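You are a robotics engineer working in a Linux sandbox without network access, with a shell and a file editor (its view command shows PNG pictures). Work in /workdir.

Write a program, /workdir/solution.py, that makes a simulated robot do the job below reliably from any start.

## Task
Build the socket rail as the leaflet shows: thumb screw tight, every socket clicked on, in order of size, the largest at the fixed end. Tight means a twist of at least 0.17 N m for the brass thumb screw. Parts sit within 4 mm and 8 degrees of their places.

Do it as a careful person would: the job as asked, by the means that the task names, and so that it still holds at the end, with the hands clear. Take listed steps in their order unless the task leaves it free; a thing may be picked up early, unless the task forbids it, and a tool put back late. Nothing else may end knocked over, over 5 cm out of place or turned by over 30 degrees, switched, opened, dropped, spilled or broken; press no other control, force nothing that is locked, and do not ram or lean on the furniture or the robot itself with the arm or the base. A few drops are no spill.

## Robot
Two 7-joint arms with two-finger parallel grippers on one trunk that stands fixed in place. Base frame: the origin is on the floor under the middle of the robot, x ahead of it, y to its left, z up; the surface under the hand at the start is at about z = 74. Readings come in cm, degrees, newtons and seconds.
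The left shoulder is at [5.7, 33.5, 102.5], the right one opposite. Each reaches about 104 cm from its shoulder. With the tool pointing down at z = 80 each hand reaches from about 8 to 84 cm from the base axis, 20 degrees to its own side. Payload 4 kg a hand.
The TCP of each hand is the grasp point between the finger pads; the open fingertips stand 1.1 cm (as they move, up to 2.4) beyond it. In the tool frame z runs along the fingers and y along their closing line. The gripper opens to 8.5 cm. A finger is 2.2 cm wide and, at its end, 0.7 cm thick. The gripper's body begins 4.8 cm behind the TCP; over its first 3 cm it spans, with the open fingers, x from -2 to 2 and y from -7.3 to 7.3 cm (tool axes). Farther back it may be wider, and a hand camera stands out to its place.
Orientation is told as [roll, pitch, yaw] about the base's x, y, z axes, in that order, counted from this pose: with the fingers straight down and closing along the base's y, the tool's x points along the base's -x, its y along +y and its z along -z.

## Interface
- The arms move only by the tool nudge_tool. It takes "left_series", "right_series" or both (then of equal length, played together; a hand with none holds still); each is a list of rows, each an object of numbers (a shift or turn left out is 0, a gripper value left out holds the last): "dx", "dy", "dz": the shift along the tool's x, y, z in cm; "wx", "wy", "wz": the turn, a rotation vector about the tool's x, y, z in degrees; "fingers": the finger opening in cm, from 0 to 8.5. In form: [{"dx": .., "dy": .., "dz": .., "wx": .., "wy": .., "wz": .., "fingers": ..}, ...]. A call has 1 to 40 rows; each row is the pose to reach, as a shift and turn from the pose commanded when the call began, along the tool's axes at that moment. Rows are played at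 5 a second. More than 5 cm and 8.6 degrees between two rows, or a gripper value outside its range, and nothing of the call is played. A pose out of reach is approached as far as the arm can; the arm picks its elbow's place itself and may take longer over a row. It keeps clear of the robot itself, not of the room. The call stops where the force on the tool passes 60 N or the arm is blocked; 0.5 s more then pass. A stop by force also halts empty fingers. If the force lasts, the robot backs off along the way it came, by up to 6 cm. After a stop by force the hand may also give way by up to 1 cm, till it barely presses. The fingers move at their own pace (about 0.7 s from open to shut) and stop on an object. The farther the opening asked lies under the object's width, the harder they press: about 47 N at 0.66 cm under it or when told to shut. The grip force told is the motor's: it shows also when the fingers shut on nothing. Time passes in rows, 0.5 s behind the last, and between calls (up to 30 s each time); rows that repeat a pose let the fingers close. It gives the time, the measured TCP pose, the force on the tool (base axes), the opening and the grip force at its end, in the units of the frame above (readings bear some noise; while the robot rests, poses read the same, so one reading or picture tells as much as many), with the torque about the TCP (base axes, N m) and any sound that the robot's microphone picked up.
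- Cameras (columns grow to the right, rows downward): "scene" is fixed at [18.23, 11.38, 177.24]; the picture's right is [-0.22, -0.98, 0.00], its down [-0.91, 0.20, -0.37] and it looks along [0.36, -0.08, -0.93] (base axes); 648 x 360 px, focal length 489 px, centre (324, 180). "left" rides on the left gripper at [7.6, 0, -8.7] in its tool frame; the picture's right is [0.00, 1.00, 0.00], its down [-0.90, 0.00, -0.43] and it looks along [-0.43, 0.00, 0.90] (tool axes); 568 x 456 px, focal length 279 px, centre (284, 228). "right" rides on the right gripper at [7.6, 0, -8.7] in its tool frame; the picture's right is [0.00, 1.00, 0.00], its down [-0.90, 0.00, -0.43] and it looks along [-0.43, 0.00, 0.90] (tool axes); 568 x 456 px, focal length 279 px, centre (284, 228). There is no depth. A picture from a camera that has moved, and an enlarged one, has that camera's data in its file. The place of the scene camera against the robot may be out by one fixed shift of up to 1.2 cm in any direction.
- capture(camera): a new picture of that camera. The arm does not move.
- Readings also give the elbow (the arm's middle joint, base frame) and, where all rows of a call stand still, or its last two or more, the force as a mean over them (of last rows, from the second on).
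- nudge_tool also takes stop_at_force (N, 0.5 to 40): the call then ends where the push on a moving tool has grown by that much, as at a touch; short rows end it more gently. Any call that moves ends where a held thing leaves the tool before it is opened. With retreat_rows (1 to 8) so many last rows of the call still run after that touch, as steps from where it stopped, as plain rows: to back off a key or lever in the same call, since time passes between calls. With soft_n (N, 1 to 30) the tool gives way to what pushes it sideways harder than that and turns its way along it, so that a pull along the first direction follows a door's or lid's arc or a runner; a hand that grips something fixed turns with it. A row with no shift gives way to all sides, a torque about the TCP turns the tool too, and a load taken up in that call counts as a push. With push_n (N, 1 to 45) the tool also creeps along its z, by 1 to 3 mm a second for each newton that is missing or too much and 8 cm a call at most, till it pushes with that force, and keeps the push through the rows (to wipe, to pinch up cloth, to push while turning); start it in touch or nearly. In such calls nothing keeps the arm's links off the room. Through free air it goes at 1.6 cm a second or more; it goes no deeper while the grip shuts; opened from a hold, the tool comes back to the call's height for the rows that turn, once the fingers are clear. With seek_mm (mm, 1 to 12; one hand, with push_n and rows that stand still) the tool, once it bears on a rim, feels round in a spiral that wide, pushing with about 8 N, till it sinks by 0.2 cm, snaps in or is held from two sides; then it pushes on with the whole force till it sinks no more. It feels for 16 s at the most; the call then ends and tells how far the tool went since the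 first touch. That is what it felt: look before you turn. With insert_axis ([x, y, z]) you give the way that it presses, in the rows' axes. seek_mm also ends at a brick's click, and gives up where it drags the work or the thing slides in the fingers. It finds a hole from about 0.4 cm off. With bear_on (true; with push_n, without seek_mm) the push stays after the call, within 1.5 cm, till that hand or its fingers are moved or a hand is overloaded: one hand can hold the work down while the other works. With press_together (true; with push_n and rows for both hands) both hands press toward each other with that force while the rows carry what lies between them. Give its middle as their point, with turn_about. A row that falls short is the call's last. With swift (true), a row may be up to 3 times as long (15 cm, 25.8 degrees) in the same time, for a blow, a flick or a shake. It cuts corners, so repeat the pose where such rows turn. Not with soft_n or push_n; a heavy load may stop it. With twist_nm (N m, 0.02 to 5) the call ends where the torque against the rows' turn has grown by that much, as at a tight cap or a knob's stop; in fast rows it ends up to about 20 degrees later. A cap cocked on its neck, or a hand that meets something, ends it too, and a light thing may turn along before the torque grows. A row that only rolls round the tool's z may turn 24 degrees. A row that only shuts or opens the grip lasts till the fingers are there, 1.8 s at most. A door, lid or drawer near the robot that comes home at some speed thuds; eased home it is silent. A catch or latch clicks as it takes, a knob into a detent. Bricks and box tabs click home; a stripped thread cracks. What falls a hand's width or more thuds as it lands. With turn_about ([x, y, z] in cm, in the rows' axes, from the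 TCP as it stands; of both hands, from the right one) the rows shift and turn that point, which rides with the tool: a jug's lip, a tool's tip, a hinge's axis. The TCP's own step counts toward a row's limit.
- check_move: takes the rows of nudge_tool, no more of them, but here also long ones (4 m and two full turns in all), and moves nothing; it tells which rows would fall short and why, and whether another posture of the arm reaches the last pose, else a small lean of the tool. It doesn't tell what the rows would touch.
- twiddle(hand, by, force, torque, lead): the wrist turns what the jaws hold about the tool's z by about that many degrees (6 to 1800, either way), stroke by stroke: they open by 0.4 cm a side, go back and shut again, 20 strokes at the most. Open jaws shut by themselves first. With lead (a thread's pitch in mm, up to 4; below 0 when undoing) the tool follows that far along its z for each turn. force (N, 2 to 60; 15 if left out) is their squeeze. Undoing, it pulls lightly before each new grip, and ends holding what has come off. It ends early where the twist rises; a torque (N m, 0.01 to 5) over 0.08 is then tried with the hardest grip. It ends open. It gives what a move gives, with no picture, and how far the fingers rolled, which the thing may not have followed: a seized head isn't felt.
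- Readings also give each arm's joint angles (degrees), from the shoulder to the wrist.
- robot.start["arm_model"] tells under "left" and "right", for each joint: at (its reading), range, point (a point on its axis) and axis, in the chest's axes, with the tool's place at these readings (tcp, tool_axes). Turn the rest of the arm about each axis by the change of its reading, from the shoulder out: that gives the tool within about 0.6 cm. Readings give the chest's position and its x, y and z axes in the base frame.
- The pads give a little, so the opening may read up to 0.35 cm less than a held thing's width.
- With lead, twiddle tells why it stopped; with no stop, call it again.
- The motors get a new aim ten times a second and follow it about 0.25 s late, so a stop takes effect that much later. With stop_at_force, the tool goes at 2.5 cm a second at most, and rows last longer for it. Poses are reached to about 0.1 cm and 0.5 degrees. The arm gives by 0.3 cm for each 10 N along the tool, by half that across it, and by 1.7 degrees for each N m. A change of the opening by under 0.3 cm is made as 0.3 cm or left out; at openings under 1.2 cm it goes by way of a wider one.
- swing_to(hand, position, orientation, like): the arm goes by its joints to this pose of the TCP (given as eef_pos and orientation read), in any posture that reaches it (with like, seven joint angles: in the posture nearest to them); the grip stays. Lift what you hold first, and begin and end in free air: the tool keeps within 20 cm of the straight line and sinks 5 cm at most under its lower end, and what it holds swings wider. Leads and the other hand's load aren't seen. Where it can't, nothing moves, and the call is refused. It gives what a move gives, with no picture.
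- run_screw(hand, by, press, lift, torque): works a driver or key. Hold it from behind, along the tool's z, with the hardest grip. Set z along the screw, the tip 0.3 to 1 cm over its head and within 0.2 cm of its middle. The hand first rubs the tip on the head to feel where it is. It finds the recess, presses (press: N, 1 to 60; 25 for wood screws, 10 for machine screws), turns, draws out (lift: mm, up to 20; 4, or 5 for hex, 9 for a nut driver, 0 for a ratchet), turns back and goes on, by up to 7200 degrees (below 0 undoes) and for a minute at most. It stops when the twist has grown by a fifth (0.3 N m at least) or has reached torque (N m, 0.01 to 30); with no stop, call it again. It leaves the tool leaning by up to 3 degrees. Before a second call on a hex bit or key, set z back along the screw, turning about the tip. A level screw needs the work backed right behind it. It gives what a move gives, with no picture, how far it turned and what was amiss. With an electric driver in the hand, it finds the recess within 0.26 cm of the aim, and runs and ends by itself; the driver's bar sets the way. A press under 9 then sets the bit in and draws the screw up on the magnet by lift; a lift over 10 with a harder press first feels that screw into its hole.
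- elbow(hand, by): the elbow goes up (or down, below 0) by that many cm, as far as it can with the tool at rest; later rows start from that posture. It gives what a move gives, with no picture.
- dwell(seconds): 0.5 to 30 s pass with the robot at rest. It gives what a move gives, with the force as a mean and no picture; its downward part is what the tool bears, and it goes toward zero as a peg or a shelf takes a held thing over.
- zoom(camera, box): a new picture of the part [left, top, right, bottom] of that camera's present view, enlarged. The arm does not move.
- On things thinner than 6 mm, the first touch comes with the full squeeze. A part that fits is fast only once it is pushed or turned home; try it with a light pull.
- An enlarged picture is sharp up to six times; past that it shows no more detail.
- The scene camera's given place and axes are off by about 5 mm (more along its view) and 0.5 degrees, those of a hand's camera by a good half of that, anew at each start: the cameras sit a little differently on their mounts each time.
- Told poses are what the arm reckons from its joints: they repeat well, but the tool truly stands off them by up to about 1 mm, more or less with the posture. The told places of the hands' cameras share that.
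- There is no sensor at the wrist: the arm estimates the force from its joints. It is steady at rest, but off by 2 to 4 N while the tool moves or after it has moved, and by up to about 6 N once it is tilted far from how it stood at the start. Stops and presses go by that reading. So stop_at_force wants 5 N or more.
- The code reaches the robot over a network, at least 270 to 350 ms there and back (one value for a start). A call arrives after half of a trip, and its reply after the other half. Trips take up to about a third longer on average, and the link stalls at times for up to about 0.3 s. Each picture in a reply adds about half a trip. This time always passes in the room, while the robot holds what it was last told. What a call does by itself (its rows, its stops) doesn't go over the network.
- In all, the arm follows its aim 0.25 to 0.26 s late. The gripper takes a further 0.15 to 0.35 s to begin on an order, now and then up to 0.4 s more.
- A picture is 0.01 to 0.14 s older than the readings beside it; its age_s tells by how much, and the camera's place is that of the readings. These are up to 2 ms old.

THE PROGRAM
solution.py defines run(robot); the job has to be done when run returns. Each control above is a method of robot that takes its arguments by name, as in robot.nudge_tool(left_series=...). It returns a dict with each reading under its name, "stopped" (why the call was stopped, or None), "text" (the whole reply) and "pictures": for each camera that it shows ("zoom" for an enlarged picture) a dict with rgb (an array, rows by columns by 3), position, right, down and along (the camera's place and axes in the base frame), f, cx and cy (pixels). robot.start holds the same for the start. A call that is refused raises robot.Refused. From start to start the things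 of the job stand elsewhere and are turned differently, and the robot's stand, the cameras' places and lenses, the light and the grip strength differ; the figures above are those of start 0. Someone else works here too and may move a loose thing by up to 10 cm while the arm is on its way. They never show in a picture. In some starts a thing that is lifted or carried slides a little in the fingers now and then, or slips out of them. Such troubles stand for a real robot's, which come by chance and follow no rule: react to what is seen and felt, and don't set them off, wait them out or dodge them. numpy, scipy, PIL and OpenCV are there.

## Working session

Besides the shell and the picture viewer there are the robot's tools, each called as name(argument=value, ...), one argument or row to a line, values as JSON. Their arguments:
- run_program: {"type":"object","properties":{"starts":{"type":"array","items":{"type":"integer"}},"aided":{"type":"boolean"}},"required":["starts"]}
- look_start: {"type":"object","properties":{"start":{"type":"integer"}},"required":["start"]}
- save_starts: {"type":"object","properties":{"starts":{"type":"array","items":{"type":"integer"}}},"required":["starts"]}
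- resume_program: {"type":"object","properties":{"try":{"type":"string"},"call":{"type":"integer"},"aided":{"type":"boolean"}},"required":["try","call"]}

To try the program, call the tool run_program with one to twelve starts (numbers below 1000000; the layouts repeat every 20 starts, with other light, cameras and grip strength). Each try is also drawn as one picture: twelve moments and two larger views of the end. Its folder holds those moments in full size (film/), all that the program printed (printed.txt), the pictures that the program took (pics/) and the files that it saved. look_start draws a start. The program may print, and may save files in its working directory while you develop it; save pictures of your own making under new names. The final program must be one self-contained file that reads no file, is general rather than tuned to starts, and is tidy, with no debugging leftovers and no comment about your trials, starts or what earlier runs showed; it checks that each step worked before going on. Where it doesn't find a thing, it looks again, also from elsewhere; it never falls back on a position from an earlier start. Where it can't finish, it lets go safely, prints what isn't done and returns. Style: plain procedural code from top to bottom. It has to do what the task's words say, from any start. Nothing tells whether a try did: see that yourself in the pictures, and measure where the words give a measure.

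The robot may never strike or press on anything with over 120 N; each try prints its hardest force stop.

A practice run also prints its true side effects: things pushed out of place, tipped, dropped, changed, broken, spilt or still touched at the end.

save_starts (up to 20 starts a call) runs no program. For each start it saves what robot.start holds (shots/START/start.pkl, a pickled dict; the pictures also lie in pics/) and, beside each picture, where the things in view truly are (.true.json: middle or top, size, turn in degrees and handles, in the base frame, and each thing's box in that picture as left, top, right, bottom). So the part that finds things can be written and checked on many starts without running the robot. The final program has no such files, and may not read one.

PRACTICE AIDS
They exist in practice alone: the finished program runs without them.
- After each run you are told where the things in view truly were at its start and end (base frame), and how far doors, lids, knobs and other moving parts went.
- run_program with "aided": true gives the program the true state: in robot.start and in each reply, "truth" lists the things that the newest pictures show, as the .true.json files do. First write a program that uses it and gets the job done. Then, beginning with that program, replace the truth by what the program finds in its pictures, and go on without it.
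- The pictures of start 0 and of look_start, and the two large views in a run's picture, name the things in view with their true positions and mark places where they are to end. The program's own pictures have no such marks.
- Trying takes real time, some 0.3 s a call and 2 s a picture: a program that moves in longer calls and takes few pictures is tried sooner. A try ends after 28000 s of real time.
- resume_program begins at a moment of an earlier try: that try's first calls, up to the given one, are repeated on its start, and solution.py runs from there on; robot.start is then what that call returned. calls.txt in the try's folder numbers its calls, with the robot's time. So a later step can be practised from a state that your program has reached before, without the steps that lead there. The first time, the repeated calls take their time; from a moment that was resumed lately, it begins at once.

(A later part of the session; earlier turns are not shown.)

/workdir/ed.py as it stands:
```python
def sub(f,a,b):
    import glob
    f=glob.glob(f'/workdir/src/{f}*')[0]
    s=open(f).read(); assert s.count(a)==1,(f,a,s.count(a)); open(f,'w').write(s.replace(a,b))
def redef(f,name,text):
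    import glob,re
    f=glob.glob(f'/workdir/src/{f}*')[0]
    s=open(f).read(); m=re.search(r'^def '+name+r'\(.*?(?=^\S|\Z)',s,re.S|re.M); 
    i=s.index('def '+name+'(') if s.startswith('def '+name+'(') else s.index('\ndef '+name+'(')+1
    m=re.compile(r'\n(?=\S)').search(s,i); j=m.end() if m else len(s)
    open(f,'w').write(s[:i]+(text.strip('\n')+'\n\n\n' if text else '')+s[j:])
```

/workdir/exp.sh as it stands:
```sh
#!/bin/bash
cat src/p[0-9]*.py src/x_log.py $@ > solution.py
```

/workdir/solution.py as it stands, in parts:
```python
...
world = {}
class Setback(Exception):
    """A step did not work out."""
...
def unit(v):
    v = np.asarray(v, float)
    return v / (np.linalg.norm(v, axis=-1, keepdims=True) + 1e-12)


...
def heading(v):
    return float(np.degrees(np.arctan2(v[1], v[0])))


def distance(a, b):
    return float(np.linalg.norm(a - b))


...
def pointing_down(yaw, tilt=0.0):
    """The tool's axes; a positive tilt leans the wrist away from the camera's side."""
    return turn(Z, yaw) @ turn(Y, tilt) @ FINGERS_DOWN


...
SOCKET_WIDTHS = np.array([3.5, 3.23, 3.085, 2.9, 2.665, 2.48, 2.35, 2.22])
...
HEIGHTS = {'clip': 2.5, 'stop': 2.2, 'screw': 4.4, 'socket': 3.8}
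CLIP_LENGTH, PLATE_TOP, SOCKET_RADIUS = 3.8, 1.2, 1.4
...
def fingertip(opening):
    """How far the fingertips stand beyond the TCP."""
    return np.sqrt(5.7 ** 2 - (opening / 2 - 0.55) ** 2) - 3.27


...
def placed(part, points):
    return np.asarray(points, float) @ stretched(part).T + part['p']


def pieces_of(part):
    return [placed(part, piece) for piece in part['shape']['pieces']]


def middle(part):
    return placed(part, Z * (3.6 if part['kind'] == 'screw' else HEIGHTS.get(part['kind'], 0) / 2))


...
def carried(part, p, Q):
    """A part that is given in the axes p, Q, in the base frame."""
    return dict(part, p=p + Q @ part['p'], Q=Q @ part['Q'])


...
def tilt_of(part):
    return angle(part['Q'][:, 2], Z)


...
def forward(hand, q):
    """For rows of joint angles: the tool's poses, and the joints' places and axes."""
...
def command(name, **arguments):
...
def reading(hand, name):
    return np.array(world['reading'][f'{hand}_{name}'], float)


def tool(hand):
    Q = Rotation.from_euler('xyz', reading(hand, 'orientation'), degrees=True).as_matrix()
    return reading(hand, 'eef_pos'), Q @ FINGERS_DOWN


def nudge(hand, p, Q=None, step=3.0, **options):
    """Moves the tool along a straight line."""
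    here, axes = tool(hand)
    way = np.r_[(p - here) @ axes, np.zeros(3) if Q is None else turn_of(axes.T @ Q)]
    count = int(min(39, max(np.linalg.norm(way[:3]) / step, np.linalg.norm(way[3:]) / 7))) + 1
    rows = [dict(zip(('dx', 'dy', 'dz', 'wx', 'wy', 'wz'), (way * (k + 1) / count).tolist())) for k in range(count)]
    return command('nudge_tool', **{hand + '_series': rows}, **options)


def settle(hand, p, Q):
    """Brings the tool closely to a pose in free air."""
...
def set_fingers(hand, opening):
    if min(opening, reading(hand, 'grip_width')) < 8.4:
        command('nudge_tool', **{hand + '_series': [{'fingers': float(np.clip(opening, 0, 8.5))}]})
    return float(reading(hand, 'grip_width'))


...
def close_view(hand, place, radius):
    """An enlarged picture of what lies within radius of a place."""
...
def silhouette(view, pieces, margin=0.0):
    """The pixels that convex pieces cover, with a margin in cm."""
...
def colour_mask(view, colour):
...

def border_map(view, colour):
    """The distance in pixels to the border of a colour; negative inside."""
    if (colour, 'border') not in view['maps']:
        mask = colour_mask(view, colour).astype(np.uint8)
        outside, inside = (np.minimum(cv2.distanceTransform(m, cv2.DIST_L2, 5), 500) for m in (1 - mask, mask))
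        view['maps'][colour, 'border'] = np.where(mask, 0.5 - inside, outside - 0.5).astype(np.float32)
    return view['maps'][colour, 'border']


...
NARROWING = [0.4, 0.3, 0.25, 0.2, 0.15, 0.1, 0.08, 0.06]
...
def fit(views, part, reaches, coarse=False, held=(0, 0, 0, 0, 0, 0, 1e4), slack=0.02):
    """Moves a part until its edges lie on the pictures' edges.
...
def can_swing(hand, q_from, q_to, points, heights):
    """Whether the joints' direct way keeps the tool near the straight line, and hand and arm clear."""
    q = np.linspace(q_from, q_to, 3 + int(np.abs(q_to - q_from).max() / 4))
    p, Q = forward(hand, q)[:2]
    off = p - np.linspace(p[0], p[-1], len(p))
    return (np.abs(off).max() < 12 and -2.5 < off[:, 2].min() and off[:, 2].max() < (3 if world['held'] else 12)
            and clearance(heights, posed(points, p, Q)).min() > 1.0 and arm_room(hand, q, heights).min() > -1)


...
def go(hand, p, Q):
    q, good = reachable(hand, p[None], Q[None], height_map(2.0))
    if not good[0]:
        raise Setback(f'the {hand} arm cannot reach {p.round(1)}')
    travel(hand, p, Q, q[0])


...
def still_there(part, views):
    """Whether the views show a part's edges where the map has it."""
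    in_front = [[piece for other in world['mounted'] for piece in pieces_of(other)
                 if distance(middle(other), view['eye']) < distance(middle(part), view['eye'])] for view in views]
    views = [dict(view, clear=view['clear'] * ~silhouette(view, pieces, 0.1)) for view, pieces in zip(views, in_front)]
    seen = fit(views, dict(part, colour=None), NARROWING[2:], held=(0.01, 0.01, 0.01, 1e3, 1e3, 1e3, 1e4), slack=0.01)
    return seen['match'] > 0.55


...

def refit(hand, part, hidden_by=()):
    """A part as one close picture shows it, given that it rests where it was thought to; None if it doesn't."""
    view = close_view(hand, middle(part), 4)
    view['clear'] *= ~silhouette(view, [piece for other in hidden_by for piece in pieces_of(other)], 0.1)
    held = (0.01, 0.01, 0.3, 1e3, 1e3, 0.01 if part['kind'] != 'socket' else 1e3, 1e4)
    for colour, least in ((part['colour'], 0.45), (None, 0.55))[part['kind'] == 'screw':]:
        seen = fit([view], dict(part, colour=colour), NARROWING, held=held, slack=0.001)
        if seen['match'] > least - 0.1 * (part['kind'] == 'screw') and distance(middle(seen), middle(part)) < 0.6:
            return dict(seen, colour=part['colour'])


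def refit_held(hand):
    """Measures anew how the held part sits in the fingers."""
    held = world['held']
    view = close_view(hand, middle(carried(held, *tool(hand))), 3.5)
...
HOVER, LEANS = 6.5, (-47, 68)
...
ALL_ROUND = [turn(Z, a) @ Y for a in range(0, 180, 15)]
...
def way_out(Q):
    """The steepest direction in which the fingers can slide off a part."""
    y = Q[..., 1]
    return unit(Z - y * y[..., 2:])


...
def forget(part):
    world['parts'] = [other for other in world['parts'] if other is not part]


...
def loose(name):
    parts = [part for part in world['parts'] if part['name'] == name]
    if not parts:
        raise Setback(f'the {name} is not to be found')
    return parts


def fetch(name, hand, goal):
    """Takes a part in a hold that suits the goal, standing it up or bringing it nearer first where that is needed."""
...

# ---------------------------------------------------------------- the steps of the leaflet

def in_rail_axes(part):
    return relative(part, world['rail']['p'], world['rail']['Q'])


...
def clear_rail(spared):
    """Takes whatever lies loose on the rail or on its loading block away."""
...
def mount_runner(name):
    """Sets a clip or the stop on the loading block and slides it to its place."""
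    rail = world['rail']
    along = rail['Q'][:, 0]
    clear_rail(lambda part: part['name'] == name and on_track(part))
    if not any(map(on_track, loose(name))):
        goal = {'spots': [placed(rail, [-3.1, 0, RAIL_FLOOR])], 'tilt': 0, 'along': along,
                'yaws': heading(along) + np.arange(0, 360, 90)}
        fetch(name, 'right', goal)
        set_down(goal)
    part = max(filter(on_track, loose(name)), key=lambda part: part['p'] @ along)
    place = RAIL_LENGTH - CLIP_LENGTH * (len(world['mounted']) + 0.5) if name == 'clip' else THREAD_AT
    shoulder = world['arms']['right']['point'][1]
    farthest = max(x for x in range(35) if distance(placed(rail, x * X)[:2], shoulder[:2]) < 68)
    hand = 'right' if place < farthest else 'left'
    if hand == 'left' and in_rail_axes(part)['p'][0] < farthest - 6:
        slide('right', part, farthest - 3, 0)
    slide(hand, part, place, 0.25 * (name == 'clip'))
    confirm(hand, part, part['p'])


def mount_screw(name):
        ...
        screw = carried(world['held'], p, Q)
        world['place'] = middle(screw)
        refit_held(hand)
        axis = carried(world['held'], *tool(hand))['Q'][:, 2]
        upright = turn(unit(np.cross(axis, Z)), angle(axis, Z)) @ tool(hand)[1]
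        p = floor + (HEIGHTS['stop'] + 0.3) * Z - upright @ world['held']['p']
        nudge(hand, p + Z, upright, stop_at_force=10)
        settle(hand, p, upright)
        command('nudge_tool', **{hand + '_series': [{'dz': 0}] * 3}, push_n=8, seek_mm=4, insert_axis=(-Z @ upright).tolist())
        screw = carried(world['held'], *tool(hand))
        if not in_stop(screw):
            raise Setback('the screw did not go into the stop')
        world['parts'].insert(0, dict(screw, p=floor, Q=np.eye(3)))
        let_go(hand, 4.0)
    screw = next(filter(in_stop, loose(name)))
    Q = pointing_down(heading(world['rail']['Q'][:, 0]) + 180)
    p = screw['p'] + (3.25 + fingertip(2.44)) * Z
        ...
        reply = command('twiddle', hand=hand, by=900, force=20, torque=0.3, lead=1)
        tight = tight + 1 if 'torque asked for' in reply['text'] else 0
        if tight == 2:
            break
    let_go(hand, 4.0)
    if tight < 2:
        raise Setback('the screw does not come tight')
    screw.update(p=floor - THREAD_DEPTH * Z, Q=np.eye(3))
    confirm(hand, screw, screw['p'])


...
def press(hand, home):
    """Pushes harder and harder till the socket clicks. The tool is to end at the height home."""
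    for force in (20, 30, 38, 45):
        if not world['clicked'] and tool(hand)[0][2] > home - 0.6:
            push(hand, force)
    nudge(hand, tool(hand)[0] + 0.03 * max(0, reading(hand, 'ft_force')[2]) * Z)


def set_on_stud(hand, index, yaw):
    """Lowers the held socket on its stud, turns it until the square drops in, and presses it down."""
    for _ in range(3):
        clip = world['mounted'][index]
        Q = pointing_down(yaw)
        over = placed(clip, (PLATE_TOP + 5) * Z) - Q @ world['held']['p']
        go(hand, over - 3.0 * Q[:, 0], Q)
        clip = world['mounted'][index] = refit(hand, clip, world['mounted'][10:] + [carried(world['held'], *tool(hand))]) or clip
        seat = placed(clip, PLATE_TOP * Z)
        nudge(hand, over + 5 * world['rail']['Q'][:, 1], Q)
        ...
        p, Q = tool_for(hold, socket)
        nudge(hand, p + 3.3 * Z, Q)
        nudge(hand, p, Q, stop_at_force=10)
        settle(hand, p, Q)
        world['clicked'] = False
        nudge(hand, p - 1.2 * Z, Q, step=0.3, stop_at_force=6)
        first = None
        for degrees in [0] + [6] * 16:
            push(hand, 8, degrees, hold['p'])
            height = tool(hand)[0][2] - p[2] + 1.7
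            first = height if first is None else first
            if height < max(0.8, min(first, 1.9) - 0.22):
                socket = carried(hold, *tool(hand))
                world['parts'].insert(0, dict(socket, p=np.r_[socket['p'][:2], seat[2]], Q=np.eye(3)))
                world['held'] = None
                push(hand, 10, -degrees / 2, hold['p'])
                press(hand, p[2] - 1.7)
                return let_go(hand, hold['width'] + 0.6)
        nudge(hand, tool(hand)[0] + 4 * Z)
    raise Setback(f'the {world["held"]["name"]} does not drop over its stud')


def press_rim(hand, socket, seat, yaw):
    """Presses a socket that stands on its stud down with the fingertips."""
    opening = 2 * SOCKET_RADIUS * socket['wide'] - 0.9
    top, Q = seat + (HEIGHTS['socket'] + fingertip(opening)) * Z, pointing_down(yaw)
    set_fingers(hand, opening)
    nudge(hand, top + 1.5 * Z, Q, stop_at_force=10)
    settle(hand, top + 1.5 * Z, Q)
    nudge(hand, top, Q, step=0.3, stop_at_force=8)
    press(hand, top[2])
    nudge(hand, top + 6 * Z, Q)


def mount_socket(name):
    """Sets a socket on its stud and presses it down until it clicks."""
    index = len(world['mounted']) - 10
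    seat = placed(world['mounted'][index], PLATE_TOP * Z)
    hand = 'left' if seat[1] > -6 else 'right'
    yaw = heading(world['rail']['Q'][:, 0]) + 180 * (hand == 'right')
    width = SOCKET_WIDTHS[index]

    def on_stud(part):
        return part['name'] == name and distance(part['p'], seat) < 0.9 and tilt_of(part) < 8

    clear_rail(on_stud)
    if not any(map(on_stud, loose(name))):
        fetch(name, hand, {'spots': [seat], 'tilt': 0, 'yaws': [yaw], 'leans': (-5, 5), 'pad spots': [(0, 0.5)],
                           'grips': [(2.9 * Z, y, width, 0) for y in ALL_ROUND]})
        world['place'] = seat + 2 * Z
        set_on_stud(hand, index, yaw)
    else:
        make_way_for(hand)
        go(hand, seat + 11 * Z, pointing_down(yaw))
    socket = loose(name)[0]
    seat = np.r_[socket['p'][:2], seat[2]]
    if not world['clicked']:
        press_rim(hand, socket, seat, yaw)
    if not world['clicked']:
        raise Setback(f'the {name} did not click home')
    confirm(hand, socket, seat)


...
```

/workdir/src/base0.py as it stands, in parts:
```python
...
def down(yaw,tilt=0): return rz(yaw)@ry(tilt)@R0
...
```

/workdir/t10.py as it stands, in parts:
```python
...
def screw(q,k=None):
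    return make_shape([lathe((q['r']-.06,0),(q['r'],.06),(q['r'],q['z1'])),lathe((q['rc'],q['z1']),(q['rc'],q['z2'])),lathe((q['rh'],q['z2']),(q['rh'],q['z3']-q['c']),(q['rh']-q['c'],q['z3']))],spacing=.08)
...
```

View /workdir/o.png

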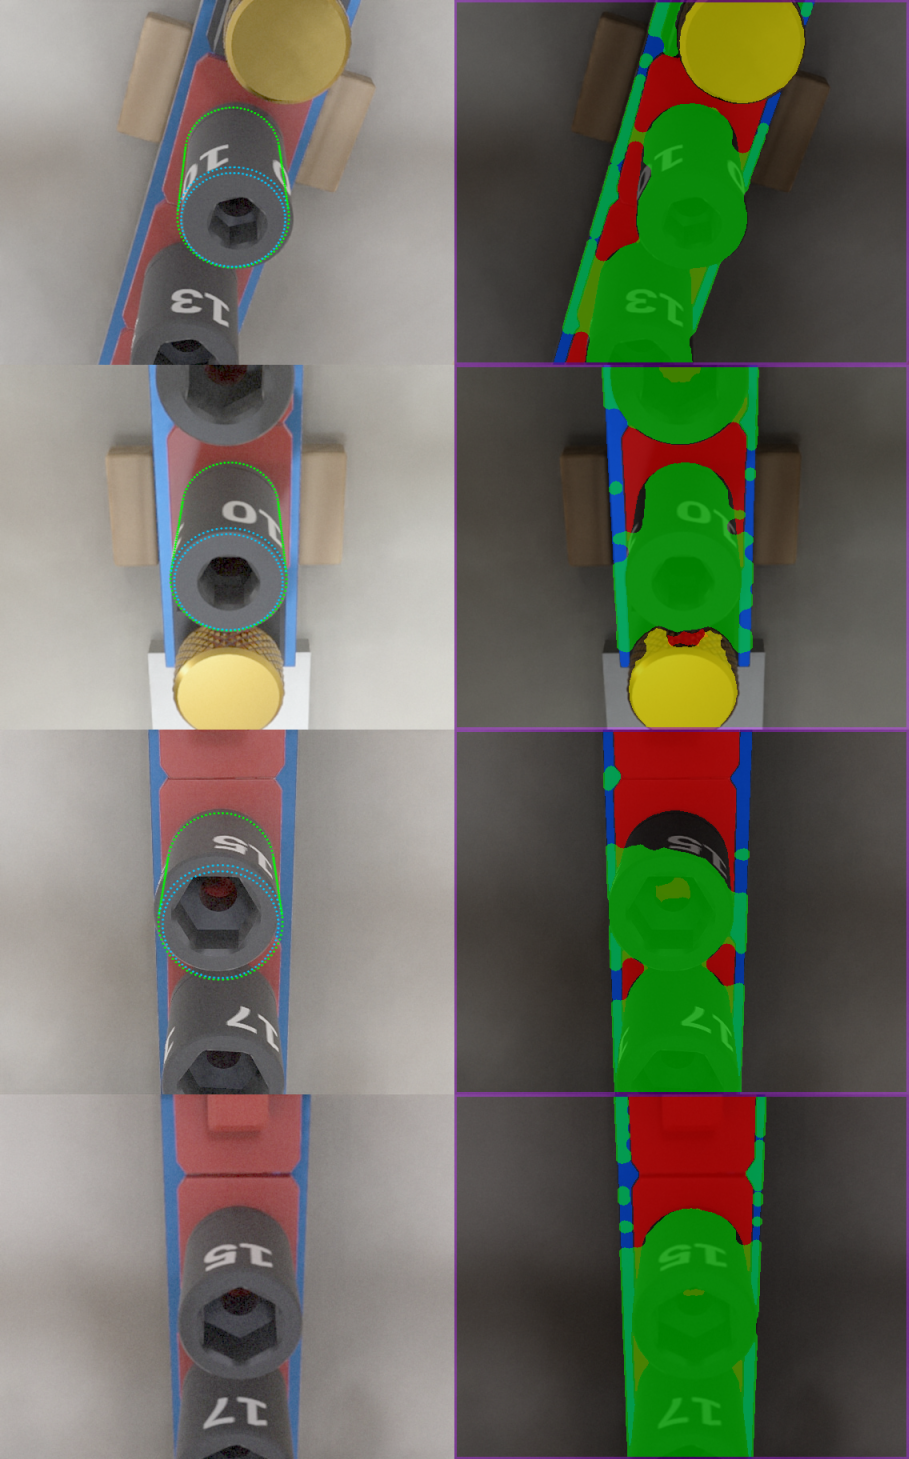

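```bash
cd /workdir && cp -r src bak/src_c && cat > e_fix6.py <<'E'
from ed import *
sub('p04','''def border_map(view, colour):''','''def covered(view, part):
    """The share of a part's silhouette that shows its colour."""
    inside = silhouette(view, pieces_of(part)) & (view['clear'] > 0)
    return colour_mask(view, part['colour'])[inside].sum() / (1 + inside.sum())


def border_map(view, colour):''')
sub('p07','''    q = np.linspace(q_from, q_to, 3 + int(np.abs(q_to - q_from).max() / 4))
    p, Q = forward(hand, q)[:2]
    off = p - np.linspace(p[0], p[-1], len(p))
    return (np.abs(off).max() < 12 and -2.5 < off[:, 2].min() and off[:, 2].max() < (3 if world['held'] else 12)
''','''    widest = np.abs(q_to - q_from).max()
    q = np.linspace(q_from, q_to, 3 + int(widest / 4))
    p, Q = forward(hand, q)[:2]
    off = p - np.linspace(p[0], p[-1], len(p))
    return (widest < 150 and np.abs(off).max() < 12
            and -2.5 < off[:, 2].min() and off[:, 2].max() < (3 if world['held'] else 12)
''')
sub('p08','''    """Whether the views show a part's edges where the map has it."""''','''    """Whether the views show a part where the map has it."""''')
sub('p08','''    return seen['match'] > 0.55
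''','''    return seen['match'] > 0.55 or (part['kind'] == 'socket' and np.mean([covered(view, part) for view in views]) > 0.75)
''')
redef('p08','refit','''
def refit(hand, part, hidden_by=()):
    """A part as one close picture shows it, given that it rests where it was thought to; None if it doesn't."""
    view = close_view(hand, middle(part), 4)
    view['clear'] *= ~silhouette(view, [piece for other in hidden_by for piece in pieces_of(other)], 0.1)
    held = (0.01, 0.01, 0.3, 1e3, 1e3, 0.01 if part['kind'] != 'socket' else 1e3, 1e4)
    ways = [(None, 0.45)] if part['kind'] == 'screw' else [(part['colour'], 0.45), (None, 0.55)]
    if part['kind'] == 'socket' and covered(view, part) > 0.6:
        ways.append((None, 0.3))
    for colour, least in ways:
        seen = fit([view], dict(part, colour=colour), NARROWING, held=held, slack=0.001)
        if seen['match'] > least and distance(middle(seen), middle(part)) < 0.6:
            return dict(seen, colour=part['colour'])
''')
sub('p03','''    rows = [dict(zip(('dx', 'dy', 'dz', 'wx', 'wy', 'wz'), (way * (k + 1) / count).tolist())) for k in range(count)]
    return command('nudge_tool', **{hand + '_series': rows}, **options)
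''','''    return play(hand, way, np.arange(1, count + 1) / count, **options)


def push(hand, force, shift=(0, 0, 0), degrees=0.0, about=(0, 0, 0)):
    """Pushes along the tool's z while shifting, and while turning about the vertical through a point of the tool."""
    axes = tool(hand)[1]
    play(hand, np.r_[shift @ axes, degrees * Z @ axes], (0.5, 1, 1, 1, 1), push_n=force, turn_about=list(map(float, about)))
''')
sub('p03','''def nudge(hand, p,''','''def play(hand, way, shares, **options):
    """Plays one row for each share of a shift and turn in the tool's axes."""
    rows = [dict(zip(('dx', 'dy', 'dz', 'wx', 'wy', 'wz'), (way * share).tolist())) for share in shares]
    return command('nudge_tool', **{hand + '_series': rows}, **options)


def nudge(hand, p,''')
sub('p11','''        command('nudge_tool', **{hand + '_series': [{'dz': 0}] * 3}, push_n=8, seek_mm=4, insert_axis=(-Z @ upright).tolist())''',
'''        play(hand, np.zeros(6), (1, 1, 1), push_n=8, seek_mm=4, insert_axis=(-Z @ upright).tolist())''')
redef('p11','push','')
redef('p11','press','')
redef('p11','confirm','''
def confirm(hand, part):
    """Checks that a part shows where the map has it, and returns it as seen."""
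    set_fingers(hand, 8.5)
    seen = refit(hand, part)
    if not seen or distance(seen['p'], part['p']) > 0.3:
        raise Setback(f'the {part["name"]} does not show at its place')
    forget(part)
    world['mounted'].append(seen)
''')
sub('p11','''    """Checks that a part shows where the map has it, and returns it as seen."""''','''    """Enters a loose part as mounted if it shows where the map has it."""''')
sub('p11',"confirm(hand, part, part['p'])","confirm(hand, part)")
sub('p11',"confirm(hand, screw, screw['p'])","confirm(hand, screw)")
sub('p11','''turns it until the square drops in, and presses it down."""''','''turns it until the square drops in, and lets it go."""''')
sub('p11','''            push(hand, 8, degrees, hold['p'])
''','''            push(hand, 8, degrees=degrees, about=hold['p'])
''')
sub('p11','''                socket = carried(hold, *tool(hand))
                world['parts'].insert(0, dict(socket, p=np.r_[socket['p'][:2], seat[2]], Q=np.eye(3)))
                world['held'] = None
                push(hand, 10, -degrees / 2, hold['p'])
                press(hand, p[2] - 1.7)
                return let_go(hand, hold['width'] + 0.6)
''','''                push(hand, 8, degrees=degrees / 4, about=hold['p'])
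                socket = carried(hold, *tool(hand))
                world['parts'].insert(0, dict(socket, p=np.r_[socket['p'][:2], seat[2]], Q=np.eye(3)))
                nudge(hand, tool(hand)[0] + 0.25 * Z)
                return let_go(hand, hold['width'] + 0.6, 3.5)
''')
redef('p10','let_go','''
def let_go(hand, opening, rise=HOVER):
    """Opens the fingers and draws them off upward."""
    world['held'] = None
    set_fingers(hand, opening)
    p, Q = tool(hand)
    nudge(hand, p + rise * way_out(Q), stop_at_force=20)
''')
redef('p11','press_rim','''
def press_rim(hand, socket, yaw):
    """Presses a socket that stands on its stud down with the fingertips, harder and harder till it clicks."""
    opening = 2 * SOCKET_RADIUS * socket['wide'] - 1.15
    top, Q = socket['p'] + (HEIGHTS['socket'] + fingertip(opening)) * Z, pointing_down(yaw)
    set_fingers(hand, opening)
    nudge(hand, top + 1.7 * Z, Q, stop_at_force=10)
    settle(hand, top + 1.7 * Z, Q)
    nudge(hand, top, Q, step=0.3, stop_at_force=8)
    inward = unit((world['arms'][hand]['point'][1] - top) * [1, 1, 0])
    for force in range(10, 50, 5):
        if world['clicked'] or tool(hand)[0][2] < top[2] - 0.6:
            break
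        load = reading(hand, 'ft_force')
        sideways = load * [1, 1, 0] * (np.linalg.norm(load[:2]) > 4)
        push(hand, force, SAG * (force - max(0, load[2])) * inward + 0.015 * sideways)
    nudge(hand, top + 6 * Z, Q)
''')
redef('p11','mount_socket','''
def mount_socket(name):
    """Sets a socket on its stud and presses it down until it clicks."""
    index = len(world['mounted']) - 10
    seat = placed(world['mounted'][index], PLATE_TOP * Z)
    hand = 'left' if seat[1] > -6 else 'right'
    yaw = heading(world['rail']['Q'][:, 0]) + 180 * (hand == 'right')

    def on_stud(part):
        return part['name'] == name and distance(part['p'], seat) < 0.9 and tilt_of(part) < 8

    clear_rail(on_stud)
    socket = loose(name)[0]
    if world['clicked'] and on_stud(socket):
        forget(socket)
        return world['mounted'].append(socket)
    fetch(name, hand, {'spots': [seat], 'tilt': 0, 'yaws': [yaw], 'leans': (-5, 5), 'pad spots': [(0, 0.5)],
                       'grips': [(2.9 * Z, y, SOCKET_WIDTHS[index], 0) for y in ALL_ROUND]})
    world['place'] = seat + 2 * Z
    set_on_stud(hand, index, yaw)
    socket = loose(name)[0]
    press_rim(hand, socket, yaw)
    if not world['clicked']:
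        raise Setback(f'the {name} did not click home')
    confirm(hand, socket)
''')
sub('p11','''# ---------------------------------------------------------------- the steps of the leaflet
''','''# ---------------------------------------------------------------- the steps of the leaflet

SAG = 0.011  # cm by which the tool yields away from the shoulder for each newton that it presses down

''')
E
python3 e_fix6.py && ./exp.sh && python3 -c "import ast;ast.parse(open('solution.py').read())" && sed -n 1,12p src/p11* && python3 -m pyflakes solution.py | head; cat tr.sh; grep -n "drop\|mount_socket" runs/014_start39/trace.txt | head -20
```

```text
# ---------------------------------------------------------------- the steps of the leaflet

SAG = 0.011  # cm by which the tool yields away from the shoulder for each newton that it presses down


def in_rail_axes(part):
    return relative(part, world['rail']['p'], world['rail']['Q'])


def on_track(part):
    """Whether a clip or the stop stands lengthwise on the loading block or in the slot."""
    local = in_rail_axes(part)
#!/bin/bash
# tr.sh run from to
sed -n "$2,$3p" runs/$1/trace.txt | grep -v "> plan_grip\|^ *view\|> refit" | sed 's/stop_at_force/saf/; s/; the commanded.*//; s/stopped in row \([0-9]*\) ([a-z]* hand): the force on the tool changed.*/TOUCH/; s/  */ /g; s/nudge //; s/\[ /[/g; s/ \]/]/g' | cut -c1-${4:-170}
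712:> mount_socket #562 socket 24
756:> mount_socket #596 socket 22
806:> mount_socket #635 socket 21
864:> mount_socket #677 socket 19
904:> mount_socket #707 socket 17
960:> mount_socket #750 socket 15
1028:> mount_socket #799 socket 15
1067:> mount_socket #827 socket 15
1197:> mount_socket #971 socket 15
1244:> mount_socket #1047 socket 15
1291:> mount_socket #1123 socket 15
1338:> mount_socket #1199 socket 15
1385:> mount_socket #1275 socket 15
python3.13: No module named pyflakes
```

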